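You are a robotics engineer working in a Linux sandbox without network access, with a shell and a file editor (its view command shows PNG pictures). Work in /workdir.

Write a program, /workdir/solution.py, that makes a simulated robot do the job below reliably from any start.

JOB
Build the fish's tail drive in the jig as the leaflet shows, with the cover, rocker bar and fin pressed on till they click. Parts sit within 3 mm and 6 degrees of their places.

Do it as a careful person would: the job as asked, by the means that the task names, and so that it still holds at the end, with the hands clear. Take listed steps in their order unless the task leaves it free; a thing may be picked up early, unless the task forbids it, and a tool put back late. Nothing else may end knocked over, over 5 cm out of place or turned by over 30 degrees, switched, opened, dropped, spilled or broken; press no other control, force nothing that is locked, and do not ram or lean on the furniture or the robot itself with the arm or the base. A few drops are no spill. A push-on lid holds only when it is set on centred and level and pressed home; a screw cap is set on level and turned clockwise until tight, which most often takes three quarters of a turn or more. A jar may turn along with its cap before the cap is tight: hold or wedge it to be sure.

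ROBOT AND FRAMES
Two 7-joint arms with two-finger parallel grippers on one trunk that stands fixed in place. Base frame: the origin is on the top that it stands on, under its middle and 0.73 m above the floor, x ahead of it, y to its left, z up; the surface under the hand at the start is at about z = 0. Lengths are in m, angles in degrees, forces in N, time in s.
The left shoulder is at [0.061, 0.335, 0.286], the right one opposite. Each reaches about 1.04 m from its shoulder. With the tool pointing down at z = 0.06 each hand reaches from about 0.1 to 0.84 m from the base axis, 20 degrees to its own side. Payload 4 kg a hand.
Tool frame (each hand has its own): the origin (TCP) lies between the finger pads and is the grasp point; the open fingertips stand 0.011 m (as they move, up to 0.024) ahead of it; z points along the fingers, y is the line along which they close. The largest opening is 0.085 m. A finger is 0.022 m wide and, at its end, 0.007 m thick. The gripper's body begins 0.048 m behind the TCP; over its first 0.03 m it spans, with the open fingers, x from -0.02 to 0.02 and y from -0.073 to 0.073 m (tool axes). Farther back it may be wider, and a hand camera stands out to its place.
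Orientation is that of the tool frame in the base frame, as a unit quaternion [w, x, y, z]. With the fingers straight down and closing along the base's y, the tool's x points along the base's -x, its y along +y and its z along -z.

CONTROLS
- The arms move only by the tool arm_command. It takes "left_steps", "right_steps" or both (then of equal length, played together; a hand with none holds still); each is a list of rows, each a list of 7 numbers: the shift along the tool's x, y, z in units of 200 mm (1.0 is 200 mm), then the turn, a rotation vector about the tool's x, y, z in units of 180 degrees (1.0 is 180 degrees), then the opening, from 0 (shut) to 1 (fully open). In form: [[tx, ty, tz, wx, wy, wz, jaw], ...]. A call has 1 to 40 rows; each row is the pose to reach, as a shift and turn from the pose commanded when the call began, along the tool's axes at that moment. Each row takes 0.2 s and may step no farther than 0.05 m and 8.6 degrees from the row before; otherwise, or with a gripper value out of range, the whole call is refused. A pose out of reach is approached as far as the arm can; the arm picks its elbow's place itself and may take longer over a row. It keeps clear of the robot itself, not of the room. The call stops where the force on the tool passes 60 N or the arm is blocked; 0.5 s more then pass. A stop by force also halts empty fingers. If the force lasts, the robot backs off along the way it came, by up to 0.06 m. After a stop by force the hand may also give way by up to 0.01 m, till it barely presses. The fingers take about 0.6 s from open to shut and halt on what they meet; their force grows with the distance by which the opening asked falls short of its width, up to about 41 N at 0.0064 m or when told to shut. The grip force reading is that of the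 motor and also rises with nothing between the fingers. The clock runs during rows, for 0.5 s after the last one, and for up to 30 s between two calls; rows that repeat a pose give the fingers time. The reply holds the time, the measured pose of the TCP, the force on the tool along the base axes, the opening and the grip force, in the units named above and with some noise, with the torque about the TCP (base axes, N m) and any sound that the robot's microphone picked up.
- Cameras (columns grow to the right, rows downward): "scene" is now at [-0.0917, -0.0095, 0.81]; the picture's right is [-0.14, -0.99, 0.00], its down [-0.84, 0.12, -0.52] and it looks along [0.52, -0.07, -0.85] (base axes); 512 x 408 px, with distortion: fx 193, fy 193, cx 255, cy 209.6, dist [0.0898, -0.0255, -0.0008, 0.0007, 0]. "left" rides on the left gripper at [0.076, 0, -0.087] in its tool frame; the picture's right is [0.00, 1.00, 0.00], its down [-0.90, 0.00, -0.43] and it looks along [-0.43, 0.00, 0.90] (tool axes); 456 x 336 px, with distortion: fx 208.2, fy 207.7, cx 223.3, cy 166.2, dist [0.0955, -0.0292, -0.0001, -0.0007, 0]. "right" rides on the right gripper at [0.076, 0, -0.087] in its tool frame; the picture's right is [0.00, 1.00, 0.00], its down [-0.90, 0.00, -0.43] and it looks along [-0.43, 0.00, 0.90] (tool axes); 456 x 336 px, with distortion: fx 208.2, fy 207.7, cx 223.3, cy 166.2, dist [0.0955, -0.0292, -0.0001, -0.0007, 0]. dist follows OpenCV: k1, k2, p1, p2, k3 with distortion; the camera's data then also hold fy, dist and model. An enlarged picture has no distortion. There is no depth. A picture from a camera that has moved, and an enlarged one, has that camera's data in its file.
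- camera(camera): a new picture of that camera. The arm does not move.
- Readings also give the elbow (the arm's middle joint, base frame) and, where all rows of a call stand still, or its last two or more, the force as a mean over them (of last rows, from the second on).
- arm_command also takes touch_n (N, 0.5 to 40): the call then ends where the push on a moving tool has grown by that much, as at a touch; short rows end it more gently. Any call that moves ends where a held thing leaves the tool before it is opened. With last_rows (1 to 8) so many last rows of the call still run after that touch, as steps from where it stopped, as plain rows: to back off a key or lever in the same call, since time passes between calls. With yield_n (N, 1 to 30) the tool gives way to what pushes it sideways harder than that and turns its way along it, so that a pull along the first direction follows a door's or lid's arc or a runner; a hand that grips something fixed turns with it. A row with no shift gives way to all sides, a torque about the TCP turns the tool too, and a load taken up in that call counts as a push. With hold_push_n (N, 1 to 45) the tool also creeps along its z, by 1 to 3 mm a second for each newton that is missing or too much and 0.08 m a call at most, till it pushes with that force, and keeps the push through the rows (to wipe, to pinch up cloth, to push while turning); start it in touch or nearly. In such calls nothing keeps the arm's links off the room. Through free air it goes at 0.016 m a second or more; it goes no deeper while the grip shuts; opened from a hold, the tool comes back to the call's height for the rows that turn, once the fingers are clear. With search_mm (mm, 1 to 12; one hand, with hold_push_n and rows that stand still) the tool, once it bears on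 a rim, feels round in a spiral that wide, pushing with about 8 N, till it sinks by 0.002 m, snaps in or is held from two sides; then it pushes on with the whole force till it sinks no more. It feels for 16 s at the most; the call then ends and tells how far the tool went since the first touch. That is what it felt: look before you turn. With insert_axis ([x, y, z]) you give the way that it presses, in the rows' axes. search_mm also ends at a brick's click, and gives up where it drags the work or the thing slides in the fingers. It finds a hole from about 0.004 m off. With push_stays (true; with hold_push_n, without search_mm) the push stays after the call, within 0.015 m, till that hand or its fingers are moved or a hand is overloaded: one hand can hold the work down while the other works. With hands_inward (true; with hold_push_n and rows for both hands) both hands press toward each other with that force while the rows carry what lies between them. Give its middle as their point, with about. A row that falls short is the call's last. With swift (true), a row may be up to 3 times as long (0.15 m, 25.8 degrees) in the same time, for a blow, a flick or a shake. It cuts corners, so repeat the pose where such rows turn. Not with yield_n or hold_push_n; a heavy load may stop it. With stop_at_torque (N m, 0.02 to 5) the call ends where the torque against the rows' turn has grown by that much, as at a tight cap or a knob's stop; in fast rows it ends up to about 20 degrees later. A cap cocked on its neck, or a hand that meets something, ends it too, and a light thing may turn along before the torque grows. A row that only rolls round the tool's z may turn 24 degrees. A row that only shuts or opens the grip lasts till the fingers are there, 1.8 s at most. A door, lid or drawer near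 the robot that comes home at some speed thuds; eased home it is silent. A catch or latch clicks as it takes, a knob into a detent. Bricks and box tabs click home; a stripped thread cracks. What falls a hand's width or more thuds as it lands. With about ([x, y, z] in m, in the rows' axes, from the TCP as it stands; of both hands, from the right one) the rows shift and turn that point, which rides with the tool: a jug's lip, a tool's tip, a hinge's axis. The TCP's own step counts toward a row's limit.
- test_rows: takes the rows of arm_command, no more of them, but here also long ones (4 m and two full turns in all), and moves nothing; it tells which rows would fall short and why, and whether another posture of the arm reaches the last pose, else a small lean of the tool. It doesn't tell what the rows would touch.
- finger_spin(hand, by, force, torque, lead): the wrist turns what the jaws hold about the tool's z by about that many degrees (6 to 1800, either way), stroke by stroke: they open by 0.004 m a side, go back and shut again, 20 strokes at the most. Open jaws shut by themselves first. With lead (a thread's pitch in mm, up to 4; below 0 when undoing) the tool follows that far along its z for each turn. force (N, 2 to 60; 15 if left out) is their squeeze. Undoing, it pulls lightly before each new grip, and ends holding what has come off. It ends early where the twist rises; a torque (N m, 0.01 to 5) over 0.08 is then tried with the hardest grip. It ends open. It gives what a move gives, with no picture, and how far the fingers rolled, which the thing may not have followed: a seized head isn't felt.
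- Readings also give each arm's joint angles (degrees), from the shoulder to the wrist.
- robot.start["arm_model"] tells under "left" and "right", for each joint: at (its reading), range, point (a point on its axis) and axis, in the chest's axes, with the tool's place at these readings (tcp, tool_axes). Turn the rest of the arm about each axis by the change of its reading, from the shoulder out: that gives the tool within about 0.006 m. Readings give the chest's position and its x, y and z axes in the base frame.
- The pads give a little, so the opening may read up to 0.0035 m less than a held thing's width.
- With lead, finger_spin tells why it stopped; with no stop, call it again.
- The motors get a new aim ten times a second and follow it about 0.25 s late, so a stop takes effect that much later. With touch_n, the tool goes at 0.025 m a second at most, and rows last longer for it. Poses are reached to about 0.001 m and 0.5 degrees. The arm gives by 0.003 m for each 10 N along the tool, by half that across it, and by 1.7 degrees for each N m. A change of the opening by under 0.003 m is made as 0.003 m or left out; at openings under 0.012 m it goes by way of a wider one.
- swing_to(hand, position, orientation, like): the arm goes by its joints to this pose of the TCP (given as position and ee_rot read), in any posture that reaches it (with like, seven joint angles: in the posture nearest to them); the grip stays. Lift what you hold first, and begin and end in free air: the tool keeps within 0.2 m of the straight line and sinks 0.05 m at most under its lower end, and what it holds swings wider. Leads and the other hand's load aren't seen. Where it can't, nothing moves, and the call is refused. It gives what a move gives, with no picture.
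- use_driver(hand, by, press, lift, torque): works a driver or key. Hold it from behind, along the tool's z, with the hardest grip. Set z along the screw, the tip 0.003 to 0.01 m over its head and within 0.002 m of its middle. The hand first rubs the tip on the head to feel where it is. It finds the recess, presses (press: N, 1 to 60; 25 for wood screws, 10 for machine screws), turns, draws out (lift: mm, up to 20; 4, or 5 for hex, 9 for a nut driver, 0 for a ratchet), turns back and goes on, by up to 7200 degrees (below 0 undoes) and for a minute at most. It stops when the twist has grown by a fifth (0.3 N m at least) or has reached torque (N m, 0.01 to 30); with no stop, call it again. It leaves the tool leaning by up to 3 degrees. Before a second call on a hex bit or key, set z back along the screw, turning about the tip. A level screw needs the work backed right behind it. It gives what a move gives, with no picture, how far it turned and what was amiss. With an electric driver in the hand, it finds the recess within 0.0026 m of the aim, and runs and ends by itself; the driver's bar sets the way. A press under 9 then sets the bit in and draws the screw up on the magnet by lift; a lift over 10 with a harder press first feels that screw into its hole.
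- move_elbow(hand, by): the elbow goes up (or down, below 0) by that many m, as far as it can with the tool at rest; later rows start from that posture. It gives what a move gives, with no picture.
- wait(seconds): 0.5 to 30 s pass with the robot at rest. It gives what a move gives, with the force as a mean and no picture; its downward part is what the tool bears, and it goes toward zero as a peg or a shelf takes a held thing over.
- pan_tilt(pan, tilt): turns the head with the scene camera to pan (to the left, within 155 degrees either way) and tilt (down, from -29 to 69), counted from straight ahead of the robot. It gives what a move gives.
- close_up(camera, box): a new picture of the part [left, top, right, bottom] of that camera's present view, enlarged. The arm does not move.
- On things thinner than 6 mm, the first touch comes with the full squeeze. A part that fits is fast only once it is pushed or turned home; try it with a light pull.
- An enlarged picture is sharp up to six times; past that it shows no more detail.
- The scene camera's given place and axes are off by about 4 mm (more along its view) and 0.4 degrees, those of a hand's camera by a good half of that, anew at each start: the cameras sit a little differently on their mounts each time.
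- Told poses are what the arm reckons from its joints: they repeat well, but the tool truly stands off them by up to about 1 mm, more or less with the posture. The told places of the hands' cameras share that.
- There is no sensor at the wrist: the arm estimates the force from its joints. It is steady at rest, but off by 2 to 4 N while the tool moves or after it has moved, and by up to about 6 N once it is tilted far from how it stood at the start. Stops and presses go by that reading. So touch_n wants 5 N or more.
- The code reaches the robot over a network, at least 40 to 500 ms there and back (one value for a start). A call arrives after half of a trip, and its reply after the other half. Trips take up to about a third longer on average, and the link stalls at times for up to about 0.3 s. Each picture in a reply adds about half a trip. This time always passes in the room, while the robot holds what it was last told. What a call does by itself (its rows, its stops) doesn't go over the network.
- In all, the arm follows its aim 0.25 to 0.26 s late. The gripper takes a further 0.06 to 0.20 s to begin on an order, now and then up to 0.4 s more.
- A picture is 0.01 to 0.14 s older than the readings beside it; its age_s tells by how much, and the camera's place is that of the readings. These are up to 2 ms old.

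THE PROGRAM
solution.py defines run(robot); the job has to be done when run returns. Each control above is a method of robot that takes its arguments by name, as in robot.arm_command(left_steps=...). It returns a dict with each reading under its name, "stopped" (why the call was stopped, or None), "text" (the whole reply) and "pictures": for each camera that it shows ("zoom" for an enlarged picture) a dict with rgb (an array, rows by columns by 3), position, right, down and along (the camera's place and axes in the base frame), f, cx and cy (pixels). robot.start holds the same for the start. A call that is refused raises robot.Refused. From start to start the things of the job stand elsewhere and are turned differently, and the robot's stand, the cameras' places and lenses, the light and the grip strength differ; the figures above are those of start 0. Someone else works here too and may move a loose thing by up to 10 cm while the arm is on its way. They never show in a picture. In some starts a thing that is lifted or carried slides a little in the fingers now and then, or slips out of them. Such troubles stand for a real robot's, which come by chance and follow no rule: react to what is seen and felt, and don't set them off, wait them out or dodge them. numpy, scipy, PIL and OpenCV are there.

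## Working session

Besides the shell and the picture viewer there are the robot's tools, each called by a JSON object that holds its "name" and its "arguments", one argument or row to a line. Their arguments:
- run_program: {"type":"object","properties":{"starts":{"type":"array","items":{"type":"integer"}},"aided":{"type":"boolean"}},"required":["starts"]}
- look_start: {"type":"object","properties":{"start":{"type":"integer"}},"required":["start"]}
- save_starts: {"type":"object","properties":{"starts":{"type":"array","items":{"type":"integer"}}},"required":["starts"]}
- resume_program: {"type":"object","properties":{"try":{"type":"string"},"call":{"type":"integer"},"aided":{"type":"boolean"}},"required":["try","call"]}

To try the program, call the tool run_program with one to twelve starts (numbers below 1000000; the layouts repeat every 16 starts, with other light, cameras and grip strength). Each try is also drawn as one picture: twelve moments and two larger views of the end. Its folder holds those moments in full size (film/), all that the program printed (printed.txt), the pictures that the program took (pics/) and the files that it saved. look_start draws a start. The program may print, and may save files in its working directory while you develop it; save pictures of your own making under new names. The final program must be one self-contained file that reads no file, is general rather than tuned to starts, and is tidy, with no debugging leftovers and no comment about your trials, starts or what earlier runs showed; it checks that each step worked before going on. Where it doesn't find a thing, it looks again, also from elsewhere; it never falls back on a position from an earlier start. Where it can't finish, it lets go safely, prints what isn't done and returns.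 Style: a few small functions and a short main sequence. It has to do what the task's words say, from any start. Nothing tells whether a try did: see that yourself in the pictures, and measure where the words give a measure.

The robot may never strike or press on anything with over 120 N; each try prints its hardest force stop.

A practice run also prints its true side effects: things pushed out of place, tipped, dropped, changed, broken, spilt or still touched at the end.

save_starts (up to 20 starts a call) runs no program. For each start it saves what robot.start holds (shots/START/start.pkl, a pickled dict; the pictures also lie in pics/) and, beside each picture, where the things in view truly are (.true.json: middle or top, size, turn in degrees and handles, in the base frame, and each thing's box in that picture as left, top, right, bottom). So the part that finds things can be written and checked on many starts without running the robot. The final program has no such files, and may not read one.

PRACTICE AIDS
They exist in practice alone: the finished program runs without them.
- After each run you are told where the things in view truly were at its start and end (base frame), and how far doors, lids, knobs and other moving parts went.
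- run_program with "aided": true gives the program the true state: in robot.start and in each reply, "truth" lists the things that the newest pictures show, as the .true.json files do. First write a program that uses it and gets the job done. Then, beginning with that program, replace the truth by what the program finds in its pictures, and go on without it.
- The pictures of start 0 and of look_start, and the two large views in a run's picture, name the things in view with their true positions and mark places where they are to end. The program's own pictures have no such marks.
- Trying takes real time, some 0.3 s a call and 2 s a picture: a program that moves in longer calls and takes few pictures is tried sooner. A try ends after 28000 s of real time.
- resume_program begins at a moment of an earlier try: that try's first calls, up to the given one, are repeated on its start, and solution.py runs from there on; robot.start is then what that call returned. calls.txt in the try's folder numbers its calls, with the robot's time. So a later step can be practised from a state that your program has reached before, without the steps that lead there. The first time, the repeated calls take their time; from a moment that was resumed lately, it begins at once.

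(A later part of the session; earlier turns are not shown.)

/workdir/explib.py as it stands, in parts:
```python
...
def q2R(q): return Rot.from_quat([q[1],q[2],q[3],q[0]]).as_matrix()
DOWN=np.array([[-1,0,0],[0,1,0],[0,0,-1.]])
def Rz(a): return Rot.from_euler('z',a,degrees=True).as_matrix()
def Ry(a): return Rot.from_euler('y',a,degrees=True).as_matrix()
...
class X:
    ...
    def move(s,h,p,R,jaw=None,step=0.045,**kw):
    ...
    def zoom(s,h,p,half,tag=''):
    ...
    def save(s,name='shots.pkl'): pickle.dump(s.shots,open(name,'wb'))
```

View /workdir/v/leaf.png

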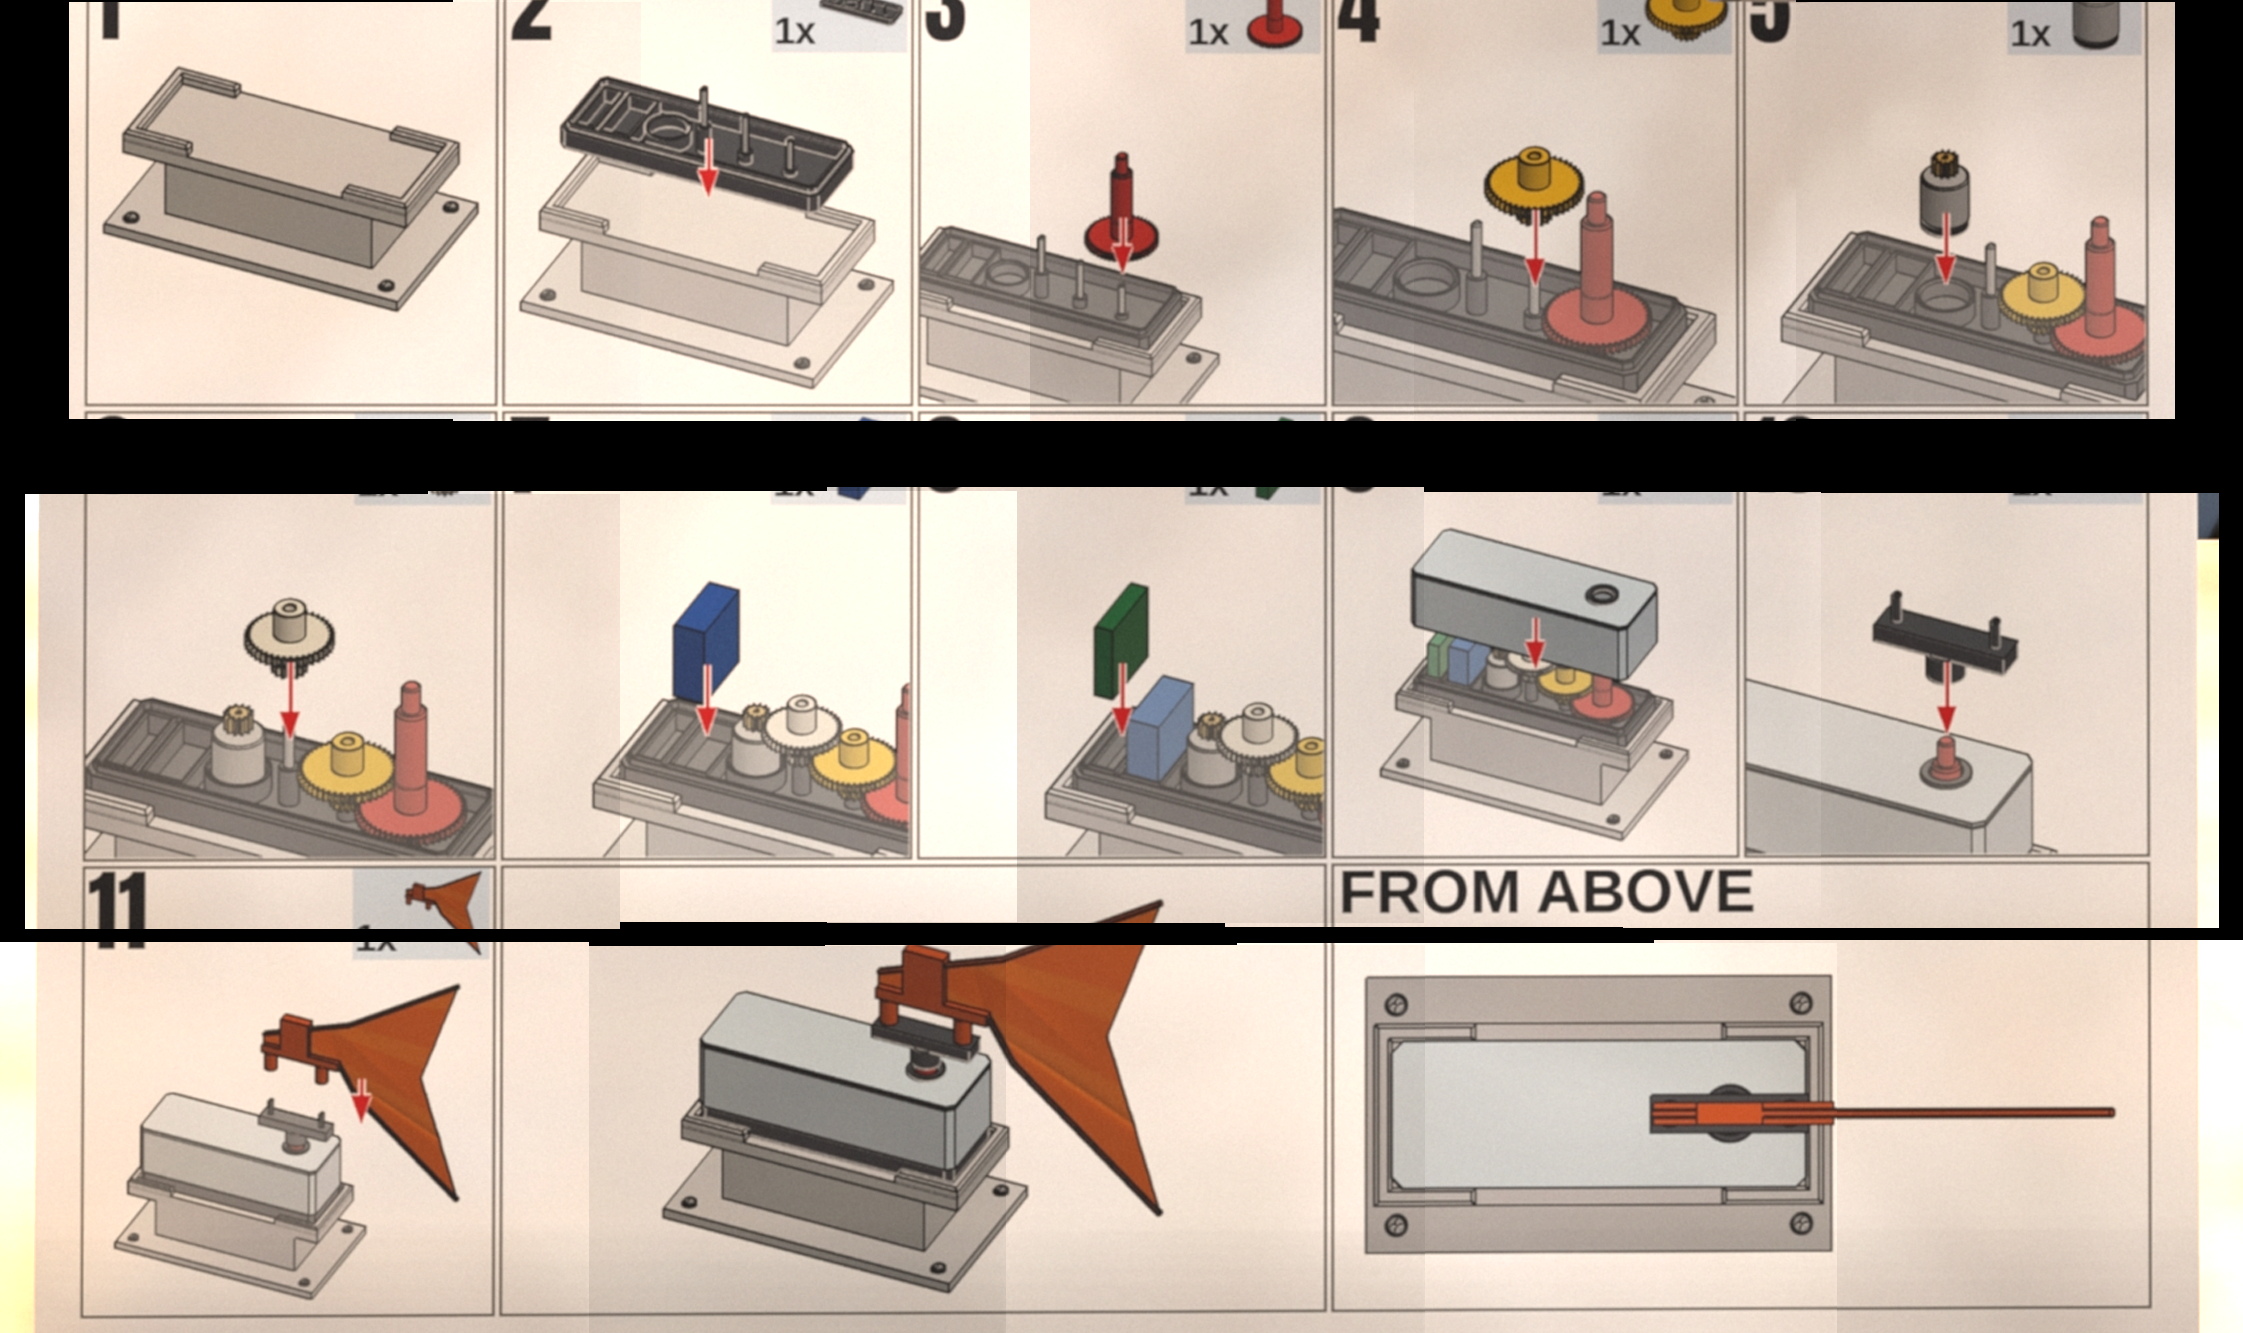

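```bash
cd /workdir; cat > exp.py <<'E'
def run(robot):
    x=X(robot)
    x.move('left',[0.3,0.45,0.33],DOWN)
    T={t['name']:np.array(t['centre']) for t in robot.start['truth']}
    def look(h,name,p,half,z,views,zsafe=0.2):
        for yaw,ang in views:
            R=Rz(yaw)@DOWN
            cz=z+0.087
            # camera such that target lies ang degrees toward the tool side
            cam=np.array([p[0],p[1],cz])+R[:,0]*np.tan(np.radians(ang))*(cz-p[2])
            tcp=cam-R@[.076,0,-.087]
            cur=np.array(x.st[h+'_position'])
            if np.linalg.norm(cur[:2]-tcp[:2])>0.1:
                x.move(h,[cur[0],cur[1],max(zsafe,cur[2])],q2R(x.st[h+'_ee_rot']))
                x.move(h,[tcp[0],tcp[1],max(zsafe,z)],R)
            x.move(h,tcp,R)
            print(name,yaw,ang,x.st[h+'_joint angles'])
            x.zoom(h,p,half,name)
    V=[(0,0),(0,45),(60,45),(120,45)]
    look('right','jig',[0.35,-0.05,0.04],0.11,0.17,[(0,0),(0,45),(90,45),(170,45)])
    look('right','motor',T['drive motor'],0.03,0.09,[(0,0),(0,45),(90,45)])
    look('right','yellow',T['yellow gear'],0.03,0.09,[(90,0),(90,45),(170,45)])
    look('right','red',T['red shaft gear'],0.05,0.1,[(170,0),(170,45),(90,45)])
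    look('right','battery',T['battery pack'],0.04,0.1,[(90,0),(90,45),(170,45)])
    look('right','housing',T['drive housing'],0.1,0.12,[(124,0),(124,45),(170,45),(100,45)])
    look('right','white',T['white gear'],0.03,0.09,[(90,0),(90,45),(10,45)])
    look('right','receiver',T['receiver module'],0.04,0.09,[(10,0),(10,45),(90,45)])
    look('right','plate',[0.35,0.18,0.008],0.12,0.18,[(90,0),(0,0),(0,45)])
    x.save()
E
cat explib.py exp.py > solution.py
cat > sheet.py <<'E'
import pickle,sys,numpy as np,cv2
S=pickle.load(open(sys.argv[1],'rb'))
idx=eval(sys.argv[2]); cols=int(sys.argv[3]) if len(sys.argv)>3 else 3; k=float(sys.argv[4]) if len(sys.argv)>4 else 1
ims=[]
for i in idx:
    im=cv2.resize(S[i]['rgb'],(int(456*k),int(336*k)),interpolation=cv2.INTER_CUBIC); cv2.putText(im,f"{i} {S[i].get('tag','')}",(4,16),0,0.5,(255,0,255),1); ims.append(im)
while len(ims)%cols: ims.append(ims[0]*0)
g=np.vstack([np.hstack(ims[i:i+cols]) for i in range(0,len(ims),cols)])
cv2.imwrite(sys.argv[5] if len(sys.argv)>5 else 'v/a.jpg',g[...,::-1],[1,92])
E
```

```text
(no output)
```

{"name": "run_program", "arguments": {
  "starts": [1],
  "aided": true
}}

```text
start 1: the program ran to its end; ended at 129 s after 99 calls; force stops 0; side effects: none; picture: runs/005_start1/film.png
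truly, at the start (base frame, m): drive housing middle [0.137, 0.136, 0.022], turned -146.0 degrees; drive motor middle [0.333, -0.215, 0.017], turned 76.0 degrees; white gear middle [0.323, 0.278, 0.022], turned -121.0 degrees; yellow gear middle [0.204, -0.082, 0.014], turned -146.0 degrees; red shaft gear middle [0.214, 0.0, 0.032], turned -133.0 degrees; battery pack middle [0.247, 0.073, 0.018], turned 67.0 degrees; receiver module middle [0.378, 0.25, 0.025], turned -90.0 degrees; gear cover middle [0.193, -0.223, 0.022], turned 163.0 degrees; rocker bar middle [0.508, -0.426, 0.007], turned 86.0 degrees; orange tail fin middle [0.425, -0.352, 0.114], turned -90.0 degrees; tail drive leaflet middle [0.572, 0.101, 0.133], turned -90.0 degrees; orange charger plug middle [0.341, 0.503, 0.006], turned -162.0 degrees
truly, at the end (base frame, m): drive housing middle [0.137, 0.136, 0.022], turned -146.0 degrees; drive motor middle [0.333, -0.215, 0.017], turned 76.0 degrees; white gear middle [0.323, 0.278, 0.022], turned -121.0 degrees; yellow gear middle [0.204, -0.082, 0.014], turned -146.0 degrees; red shaft gear middle [0.214, 0.0, 0.032], turned -133.0 degrees; battery pack middle [0.247, 0.073, 0.018], turned 67.0 degrees; receiver module middle [0.378, 0.25, 0.025], turned -90.0 degrees; gear cover middle [0.193, -0.223, 0.022], turned 163.0 degrees; orange tail fin middle [0.425, -0.352, 0.114], turned -90.0 degrees; orange charger plug middle [0.341, 0.503, 0.006], turned -162.0 degrees; green charger plug middle [0.283, 0.515, 0.006], turned -162.0 degrees; tail drive leaflet middle [0.572, 0.101, 0.133], turned -90.0 degrees
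9145702293), 0.2] stopped None [-0.0359 -0.0286 -0.001 ]
move right [ 0.28967827 -0.09710739  0.09      ] stopped None [-0.0362 -0.0289  0.1082]
yellow 170 45 [7.3, 80.6, -131.1, 122.8, 56.7, 117.4, 175.6]
move right [np.float64(0.13915461077107216), np.float64(0.013197261502686701), 0.2] stopped None [ 0.0892 -0.1122 -0.0006]
move right [0.13915461 0.01319726 0.1       ] stopped None [ 0.0708 -0.0907  0.0804]
red 170 0 [20.3, 83.0, -128.6, 122.8, 60.5, 117.5, 175.3]
move right [np.float64(0.29179981248796444), np.float64(-0.013718206035687486), 0.2] stopped None [-0.0837 -0.0649 -0.0006]
move right [ 0.29179981 -0.01371821  0.1       ] stopped None [-0.0838 -0.065   0.0982]
red 170 45 [20.2, 80.4, -130.0, 121.6, 58.5, 117.4, 175.2]
red 90 45 [11.0, 77.6, -105.6, 129.4, 70.4, 93.9, 126.9]
battery 90 0 [32.8, 77.4, -93.1, 87.6, 77.7, 93.5, 149.2]
battery 90 45 [13.3, 76.4, -99.8, 117.3, 72.8, 92.3, 138.1]
move right [np.float64(0.33858712103013533), np.float64(0.05685071947697548), 0.2] stopped None [-0.0545 -0.0453 -0.0005]
move right [0.33858712 0.05685072 0.1       ] stopped None [-0.0545 -0.0455  0.0987]
battery 170 45 [19.6, 80.7, -120.3, 101.5, 73.0, 117.2, 175.2]
housing 124 0 [52.2, 77.5, -96.0, 82.7, 78.2, 97.5, 167.6]
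housing 124 45 [26.9, 78.3, -103.3, 109.5, 74.3, 98.5, 165.0]
move right [0.24434405 0.11707235 0.12      ] stopped None [-0.0358 -0.0533 -0.0005]
housing 170 45 [33.1, 91.7, -117.9, 105.9, 83.6, 117.4, 175.1]
housing 100 45 [30.1, 76.8, -103.5, 114.7, 72.1, 96.6, 132.5]
move right [np.float64(0.323), np.float64(0.35400000000000004), 0.2] stopped None [-0.0409 -0.0798  0.0001]
move right [0.323 0.354 0.09 ] stopped None [-0.0387 -0.0777  0.1057]
white 90 0 [52.2, 76.1, -104.4, 43.2, 90.8, 109.6, 175.0]
white 90 45 [35.1, 82.2, -95.7, 69.7, 84.4, 98.0, 164.7]
white 10 45 [48.0, 77.0, -83.8, 60.1, 75.6, 91.3, 82.5]
move right [np.float64(0.4528453892289278), np.float64(0.2631972615026867), 0.2] stopped None [-0.0154 -0.0016 -0.0001]
receiver 10 0 [48.1, 79.8, -77.7, 21.5, 75.0, 95.1, 120.9]
move right [np.float64(0.4531), np.float64(0.2632), 0.2] stopped None [-0.0019 -0.0011 -0.025 ]
receiver 10 45 [41.5, 74.0, -78.1, 62.2, 70.4, 87.4, 88.5]
receiver 90 45 [29.6, 76.8, -85.5, 67.7, 75.6, 90.8, 173.1]
move right [0.35  0.256 0.18 ] stopped None [ 0.0082 -0.0261 -0.0281]
plate 90 0 [41.0, 79.8, -103.0, 51.9, 89.7, 106.4, 175.3]
plate 0 0 [32.7, 73.1, -93.0, 51.3, 78.8, 102.9, 94.4]
plate 0 45 [43.1, 66.5, -90.7, 80.6, 66.9, 94.2, 55.2]
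```

```bash
cd /workdir; head -30 runs/005_start1/printed.txt | cut -c1-150; python3 sheet.py runs/005_start1/shots.pkl "range(0,16)" 4 1 v/a.jpg;python3 sheet.py runs/005_start1/shots.pkl "range(16,29)" 4 1 v/b.jpg
```

```text
jig 0 0 [14.8, 33.2, -34.7, 94.8, 21.4, 58.8, 123.6]
jig 0 45 [26.5, 17.8, -43.0, 120.0, 15.5, 48.1, 101.7]
jig 90 45 [-24.3, 65.5, -106.7, 119.5, 60.9, 91.8, 171.1]
move right [np.float64(0.4888578931747213), np.float64(-0.07448439305103717), 0.2] stopped None [-0.1152 -0.0974 -0.0003]
move right [ 0.48885789 -0.07448439  0.17      ] stopped None [-0.1166 -0.0962  0.0295]
jig 170 45 [-12.0, 80.3, -124.2, 111.9, 66.4, 117.4, 175.1]
move right [ 0.409 -0.215  0.09 ] stopped None [0.0022 0.0039 0.0039]
motor 0 0 [-26.8, 70.6, -92.6, 116.2, 71.5, 84.8, 91.9]
move right [np.float64(0.4112), np.float64(-0.2111), 0.2] stopped None [-0.0021 -0.0061 -0.004 ]
motor 0 45 [-21.9, 58.9, -94.9, 142.0, 65.8, 68.8, 63.2]
motor 90 45 [-37.4, 86.5, -113.3, 133.9, 70.9, 104.2, 170.4]
yellow 90 0 [18.4, 65.4, -88.1, 119.9, 69.2, 76.3, 134.5]
yellow 90 45 [-3.3, 65.2, -100.4, 142.9, 66.2, 76.7, 131.4]
move right [np.float64(0.2896782745120621), np.float64(-0.09710739145702293), 0.2] stopped None [-0.0359 -0.0286 -0.001 ]
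move right [ 0.28967827 -0.09710739  0.09      ] stopped None [-0.0362 -0.0289  0.1082]
yellow 170 45 [7.3, 80.6, -131.1, 122.8, 56.7, 117.4, 175.6]
move right [np.float64(0.13915461077107216), np.float64(0.013197261502686701), 0.2] stopped None [ 0.0892 -0.1122 -0.0006]
move right [0.13915461 0.01319726 0.1       ] stopped None [ 0.0708 -0.0907  0.0804]
red 170 0 [20.3, 83.0, -128.6, 122.8, 60.5, 117.5, 175.3]
move right [np.float64(0.29179981248796444), np.float64(-0.013718206035687486), 0.2] stopped None [-0.0837 -0.0649 -0.0006]
move right [ 0.29179981 -0.01371821  0.1       ] stopped None [-0.0838 -0.065   0.0982]
red 170 45 [20.2, 80.4, -130.0, 121.6, 58.5, 117.4, 175.2]
red 90 45 [11.0, 77.6, -105.6, 129.4, 70.4, 93.9, 126.9]
battery 90 0 [32.8, 77.4, -93.1, 87.6, 77.7, 93.5, 149.2]
battery 90 45 [13.3, 76.4, -99.8, 117.3, 72.8, 92.3, 138.1]
move right [np.float64(0.33858712103013533), np.float64(0.05685071947697548), 0.2] stopped None [-0.0545 -0.0453 -0.0005]
move right [0.33858712 0.05685072 0.1       ] stopped None [-0.0545 -0.0455  0.0987]
battery 170 45 [19.6, 80.7, -120.3, 101.5, 73.0, 117.2, 175.2]
housing 124 0 [52.2, 77.5, -96.0, 82.7, 78.2, 97.5, 167.6]
housing 124 45 [26.9, 78.3, -103.3, 109.5, 74.3, 98.5, 165.0]
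```

View /workdir/v/a.jpg

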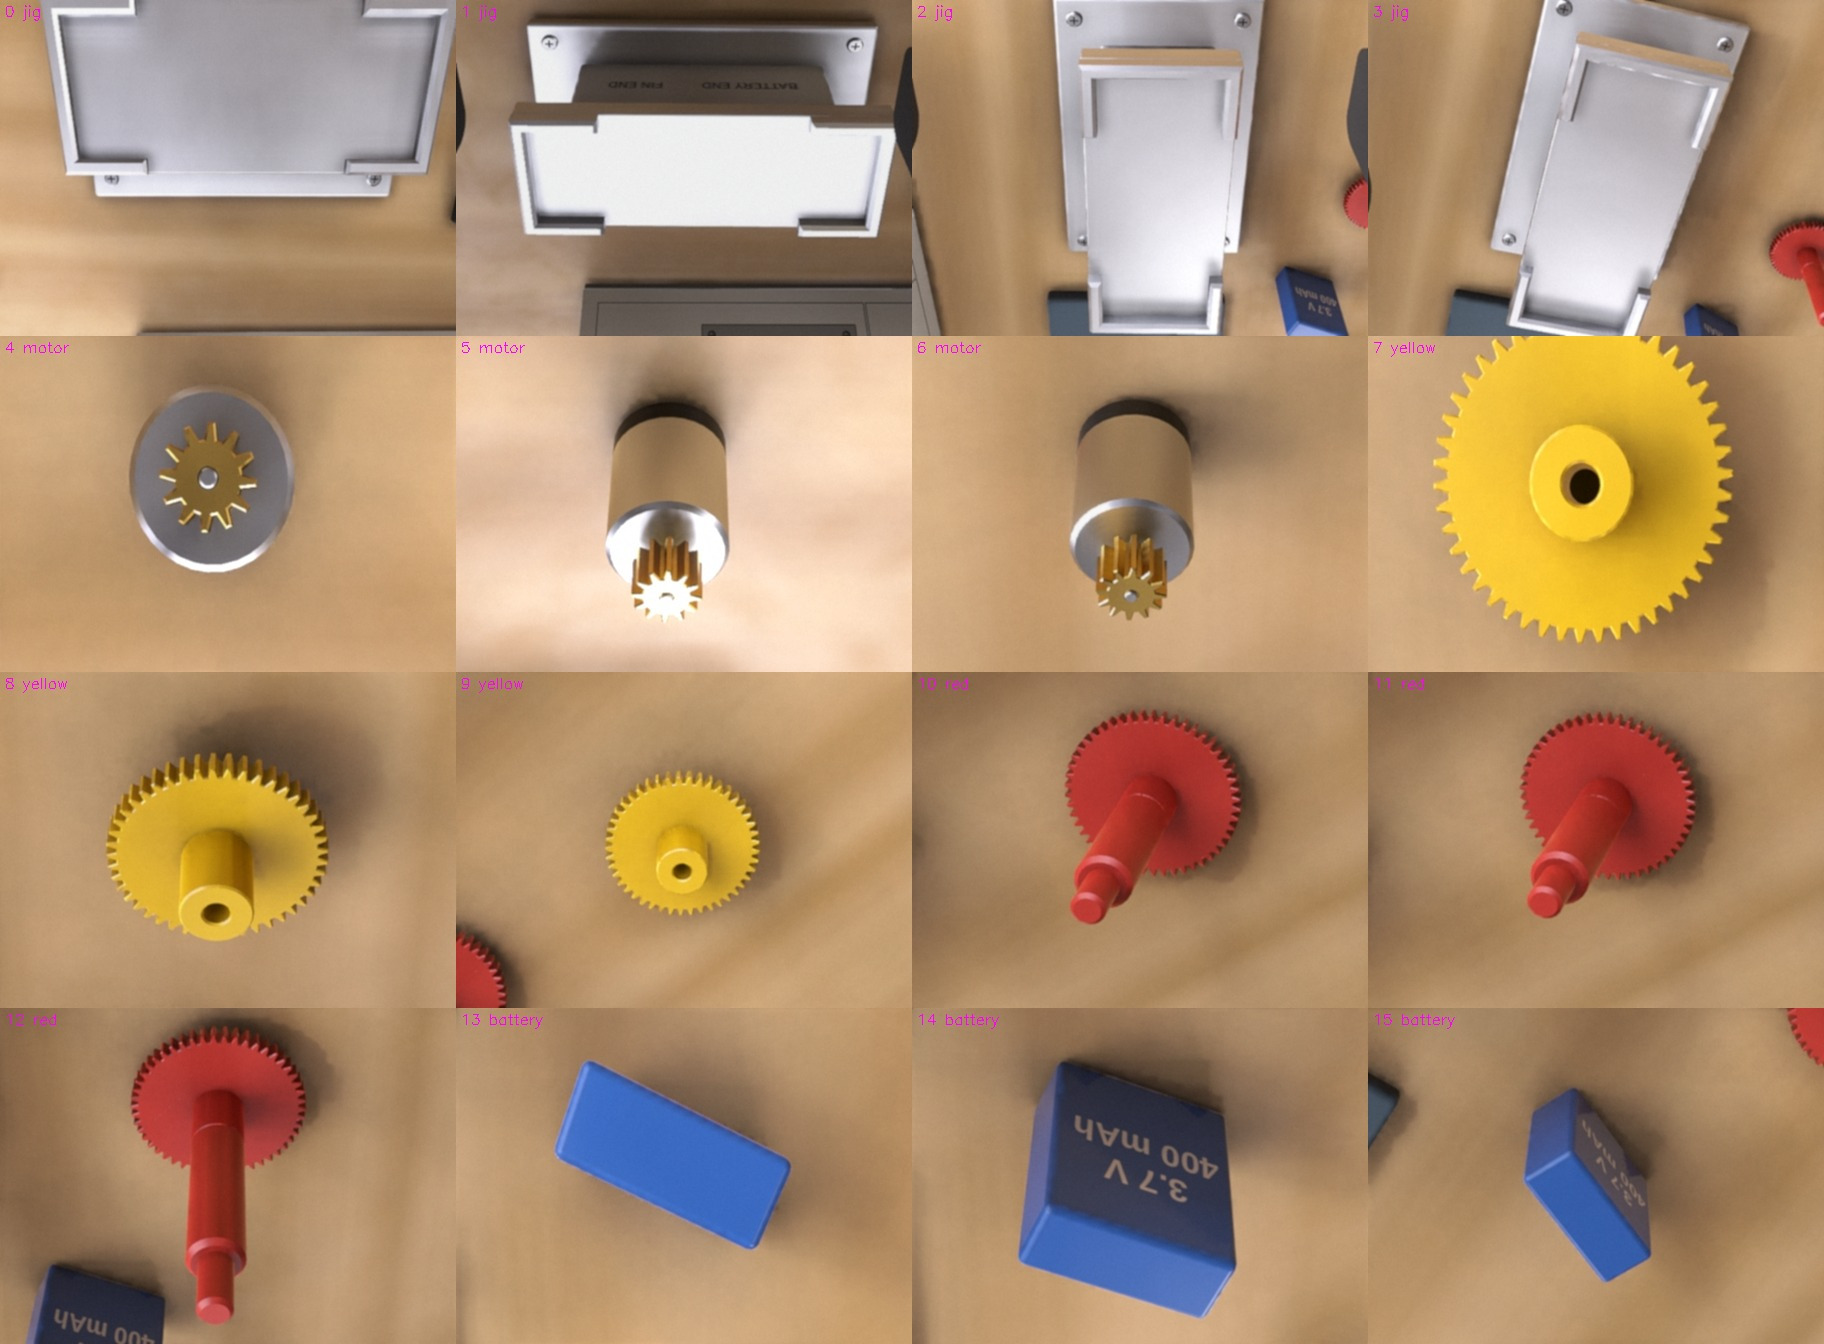

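View /workdir/v/b.jpg

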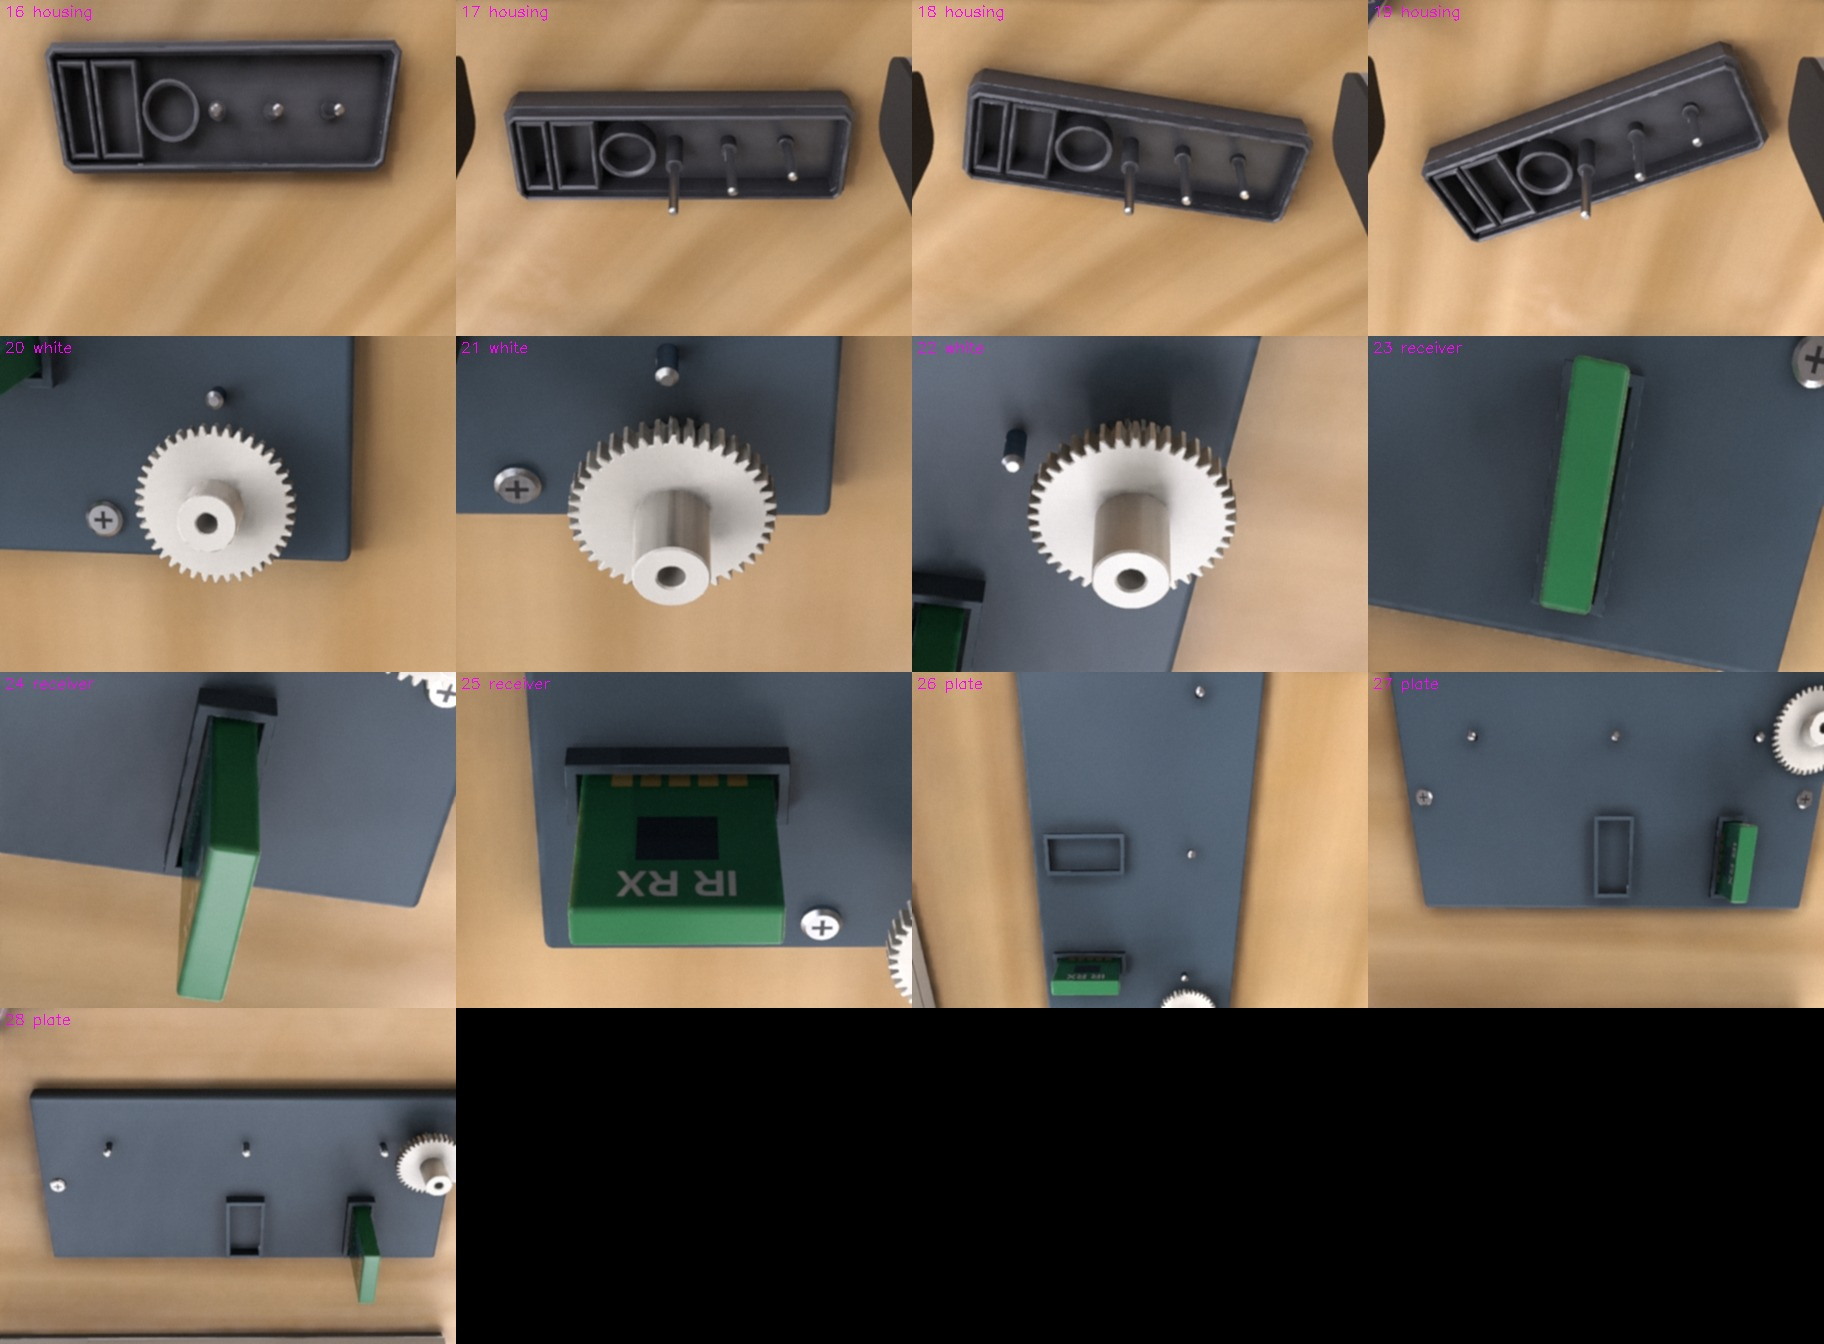

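```bash
cd /workdir; cat > exp.py <<'E'
def run(robot):
    x=X(robot)
    x.move('left',[0.3,0.45,0.33],DOWN)
    T={t['name']:np.array(t['centre']) for t in robot.start['truth']}
    def look(h,name,p,half,z,views,zsafe=0.28):
        for yaw,ang in views:
            R=Rz(yaw)@DOWN
            cz=z+0.087
            cam=np.array([p[0],p[1],cz])+R[:,0]*np.tan(np.radians(ang))*(cz-p[2])
            tcp=cam-R@[.076,0,-.087]
            cur=np.array(x.st[h+'_position'])
            if np.linalg.norm(cur[:2]-tcp[:2])>0.05:
                x.move(h,[cur[0],cur[1],max(zsafe,cur[2])],q2R(x.st[h+'_ee_rot']))
                x.move(h,[tcp[0],tcp[1],max(zsafe,z)],R)
            x.move(h,tcp,R)
            print(name,yaw,ang,x.st[h+'_joint angles'],x.st[h+'_elbow'])
            x.zoom(h,p,half,name)
    look('right','rocker',T['rocker bar'],0.045,0.09,[(0,0),(0,45),(60,45),(-60,45),(-120,40)])
    look('right','cover',T['gear cover'],0.1,0.14,[(0,0),(-60,0),(-60,40),(-100,40),(60,40)])
    look('right','fin',[0.425,-0.39,0.1],0.06,0.2,[(0,0),(0,45),(-60,45)])
    look('right','fin',[0.425,-0.43,0.1],0.16,0.27,[(0,45)])
    cur=x.st['right_position']; x.move('right',[cur[0],cur[1],0.3],DOWN)
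    R=Ry(-50)@DOWN
    x.move('right',[0.3,-0.2,0.3],R)
    x.move('right',[0.33,-0.2,0.2],R)
    x.move('right',[0.33,-0.2,0.16],Rz(-25)@R)
    x.zoom('right',[0.425,-0.43,0.1],0.16,'fin')
    x.zoom('right',[0.425,-0.39,0.1],0.06,'fin')
    x.zoom('right',[0.35,-0.15,0.03],0.12,'jig')
    x.move('right',[0.33,-0.2,0.3],Rz(-25)@R)
    x.move('right',[0.4,-0.6,0.35],DOWN)
    x.zoom('scene',[0.425,-0.43,0.1],0.16,'fin')
    x.save()
E
cat explib.py exp.py > solution.py
```

```text
(no output)
```

{"name": "run_program", "arguments": {
  "starts": [6],
  "aided": true
}}

```text
start 6: the program ran to its end; ended at 109 s after 67 calls; force stops 0; side effects: none; picture: runs/006_start6/film.png
truly, at the start (base frame, m): drive housing middle [0.194, -0.125, 0.022], turned -149.0 degrees; drive motor middle [0.195, -0.261, 0.017], turned -166.0 degrees; white gear middle [0.402, 0.209, 0.014], turned 119.0 degrees; yellow gear middle [0.161, 0.113, 0.014], turned -91.0 degrees; red shaft gear middle [0.392, 0.029, 0.04], turned 129.0 degrees; battery pack middle [0.44, 0.114, 0.018], turned -131.0 degrees; receiver module middle [0.378, 0.15, 0.025], turned -90.0 degrees; gear cover middle [0.24, -0.427, 0.022], turned -79.0 degrees; rocker bar middle [0.328, -0.275, 0.007], turned 121.0 degrees; orange tail fin middle [0.425, -0.452, 0.114], turned -90.0 degrees; tail drive leaflet middle [0.582, -0.041, 0.133], turned -92.0 degrees; orange charger plug middle [0.341, 0.403, 0.006], turned -162.0 degrees; green charger plug middle [0.283, 0.415, 0.006], turned -162.0 degrees
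truly, at the end (base frame, m): drive housing middle [0.194, -0.125, 0.022], turned -149.0 degrees; drive motor middle [0.195, -0.261, 0.017], turned -166.0 degrees; white gear middle [0.402, 0.209, 0.014], turned 119.0 degrees; yellow gear middle [0.161, 0.113, 0.014], turned -91.0 degrees; red shaft gear middle [0.392, 0.029, 0.04], turned 129.0 degrees; battery pack middle [0.44, 0.114, 0.018], turned -131.0 degrees; receiver module middle [0.378, 0.15, 0.025], turned -90.0 degrees; gear cover middle [0.24, -0.427, 0.022], turned -79.0 degrees; rocker bar middle [0.328, -0.275, 0.007], turned 121.0 degrees; orange tail fin middle [0.425, -0.452, 0.114], turned -90.0 degrees; green charger plug middle [0.283, 0.415, 0.006], turned -162.0 degrees; orange charger plug middle [0.341, 0.403, 0.006], turned -162.0 degrees; blue charger plug middle [0.225, 0.427, 0.006], turned -162.0 degrees; charging chart middle [0.604, 0.66, 0.133], turned -90.0 degrees
rocker 0 0 [-16.8, 30.3, -34.5, 121.4, 28.7, 36.5, 142.2] [0.2591, -0.3971, 0.6509]
move right [ 0.234 -0.275  0.09 ] stopped None [-0.0001 -0.0003  0.0355]
rocker 0 45 [-30.7, 7.0, -50.8, 145.0, 10.3, 31.1, 151.4] [0.0958, -0.36, 0.704]
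rocker 60 45 [130.0, -90.0, 55.2, 144.9, 60.3, 109.1, 140.1] [0.3371, -0.6469, 0.291]
move right [np.float64(0.2814), np.float64(-0.3565), 0.28] stopped None [-0.0002 -0.0003 -0.1896]
rocker -60 45 [157.3, -37.6, 107.8, 139.1, 56.8, 44.0, 27.1] [0.2979, -0.415, 0.623]
rocker -120 40 [156.1, -34.6, 123.7, 128.4, 45.9, 40.5, -5.5] [0.2811, -0.4111, 0.6352]
cover 0 0 [103.9, -66.2, 71.0, 132.7, 59.9, 87.0, 120.0] [0.1611, -0.6989, 0.461]
cover -60 0 [83.7, -55.4, 79.2, 132.9, 57.0, 74.2, 84.8] [0.0331, -0.672, 0.5301]
move right [ 0.19199229 -0.3438482   0.14      ] stopped None [-0.0003  0.0002  0.0337]
cover -60 40 [-51.6, -16.2, -32.4, 145.0, -11.2, 49.6, 147.6] [-0.0202, -0.239, 0.689]
cover -100 40 [-62.7, 8.5, -66.3, 141.2, 13.2, 36.3, 66.1] [0.0781, -0.3841, 0.7031]
move right [np.float64(0.19199228780432878), np.float64(-0.5101517966780466), 0.28] stopped None [ 0.0058  0.0169 -0.001 ]
move right [ 0.19199229 -0.5101518   0.14      ] stopped None [0.0055 0.0169 0.135 ]
cover 60 40 [82.5, -67.3, 36.6, 123.0, 36.8, 114.1, 175.4] [0.0159, -0.714, 0.452]
move right [np.float64(0.1975), np.float64(-0.4933), 0.28] stopped None [-0.0002 -0.0002 -0.0035]
fin 0 0 [125.5, -57.8, 87.6, 97.9, 57.8, 87.5, 136.5] [0.274, -0.6102, 0.5161]
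fin 0 45 [102.3, -51.5, 68.3, 127.7, 46.6, 81.5, 125.8] [0.139, -0.6459, 0.5529]
fin -60 45 [122.0, -25.8, 97.6, 120.9, 30.0, 59.2, 80.2] [0.1648, -0.474, 0.6669]
fin 0 45 [85.4, -53.3, 47.2, 124.5, 36.3, 96.5, 132.1] [0.0411, -0.6639, 0.5409]
move right [0.33, -0.2, 0.2] stopped None [-0.0267 -0.0003  0.0873]
move right [0.33, -0.2, 0.16] stopped None [-0.0223  0.0022  0.1077]
```

```bash
cd /workdir; python3 sheet.py runs/006_start6/shots.pkl "range(0,18)" 4 1 v/a.jpg; cat runs/006_start6/calls.txt | head -20
```

```text
1 3.8 s arm_command
2 4.9 s arm_command
3 6.2 s arm_command
4 8.0 s arm_command
5 8.2 s close_up
6 10.0 s arm_command
7 11.9 s arm_command
8 14.8 s arm_command
9 15.0 s close_up
10 17.2 s arm_command
11 20.2 s arm_command
12 24.1 s arm_command
13 24.3 s close_up
14 25.4 s arm_command
15 29.3 s arm_command
16 31.0 s arm_command
17 31.3 s close_up
18 33.3 s arm_command
19 35.6 s arm_command
20 37.6 s arm_command
```

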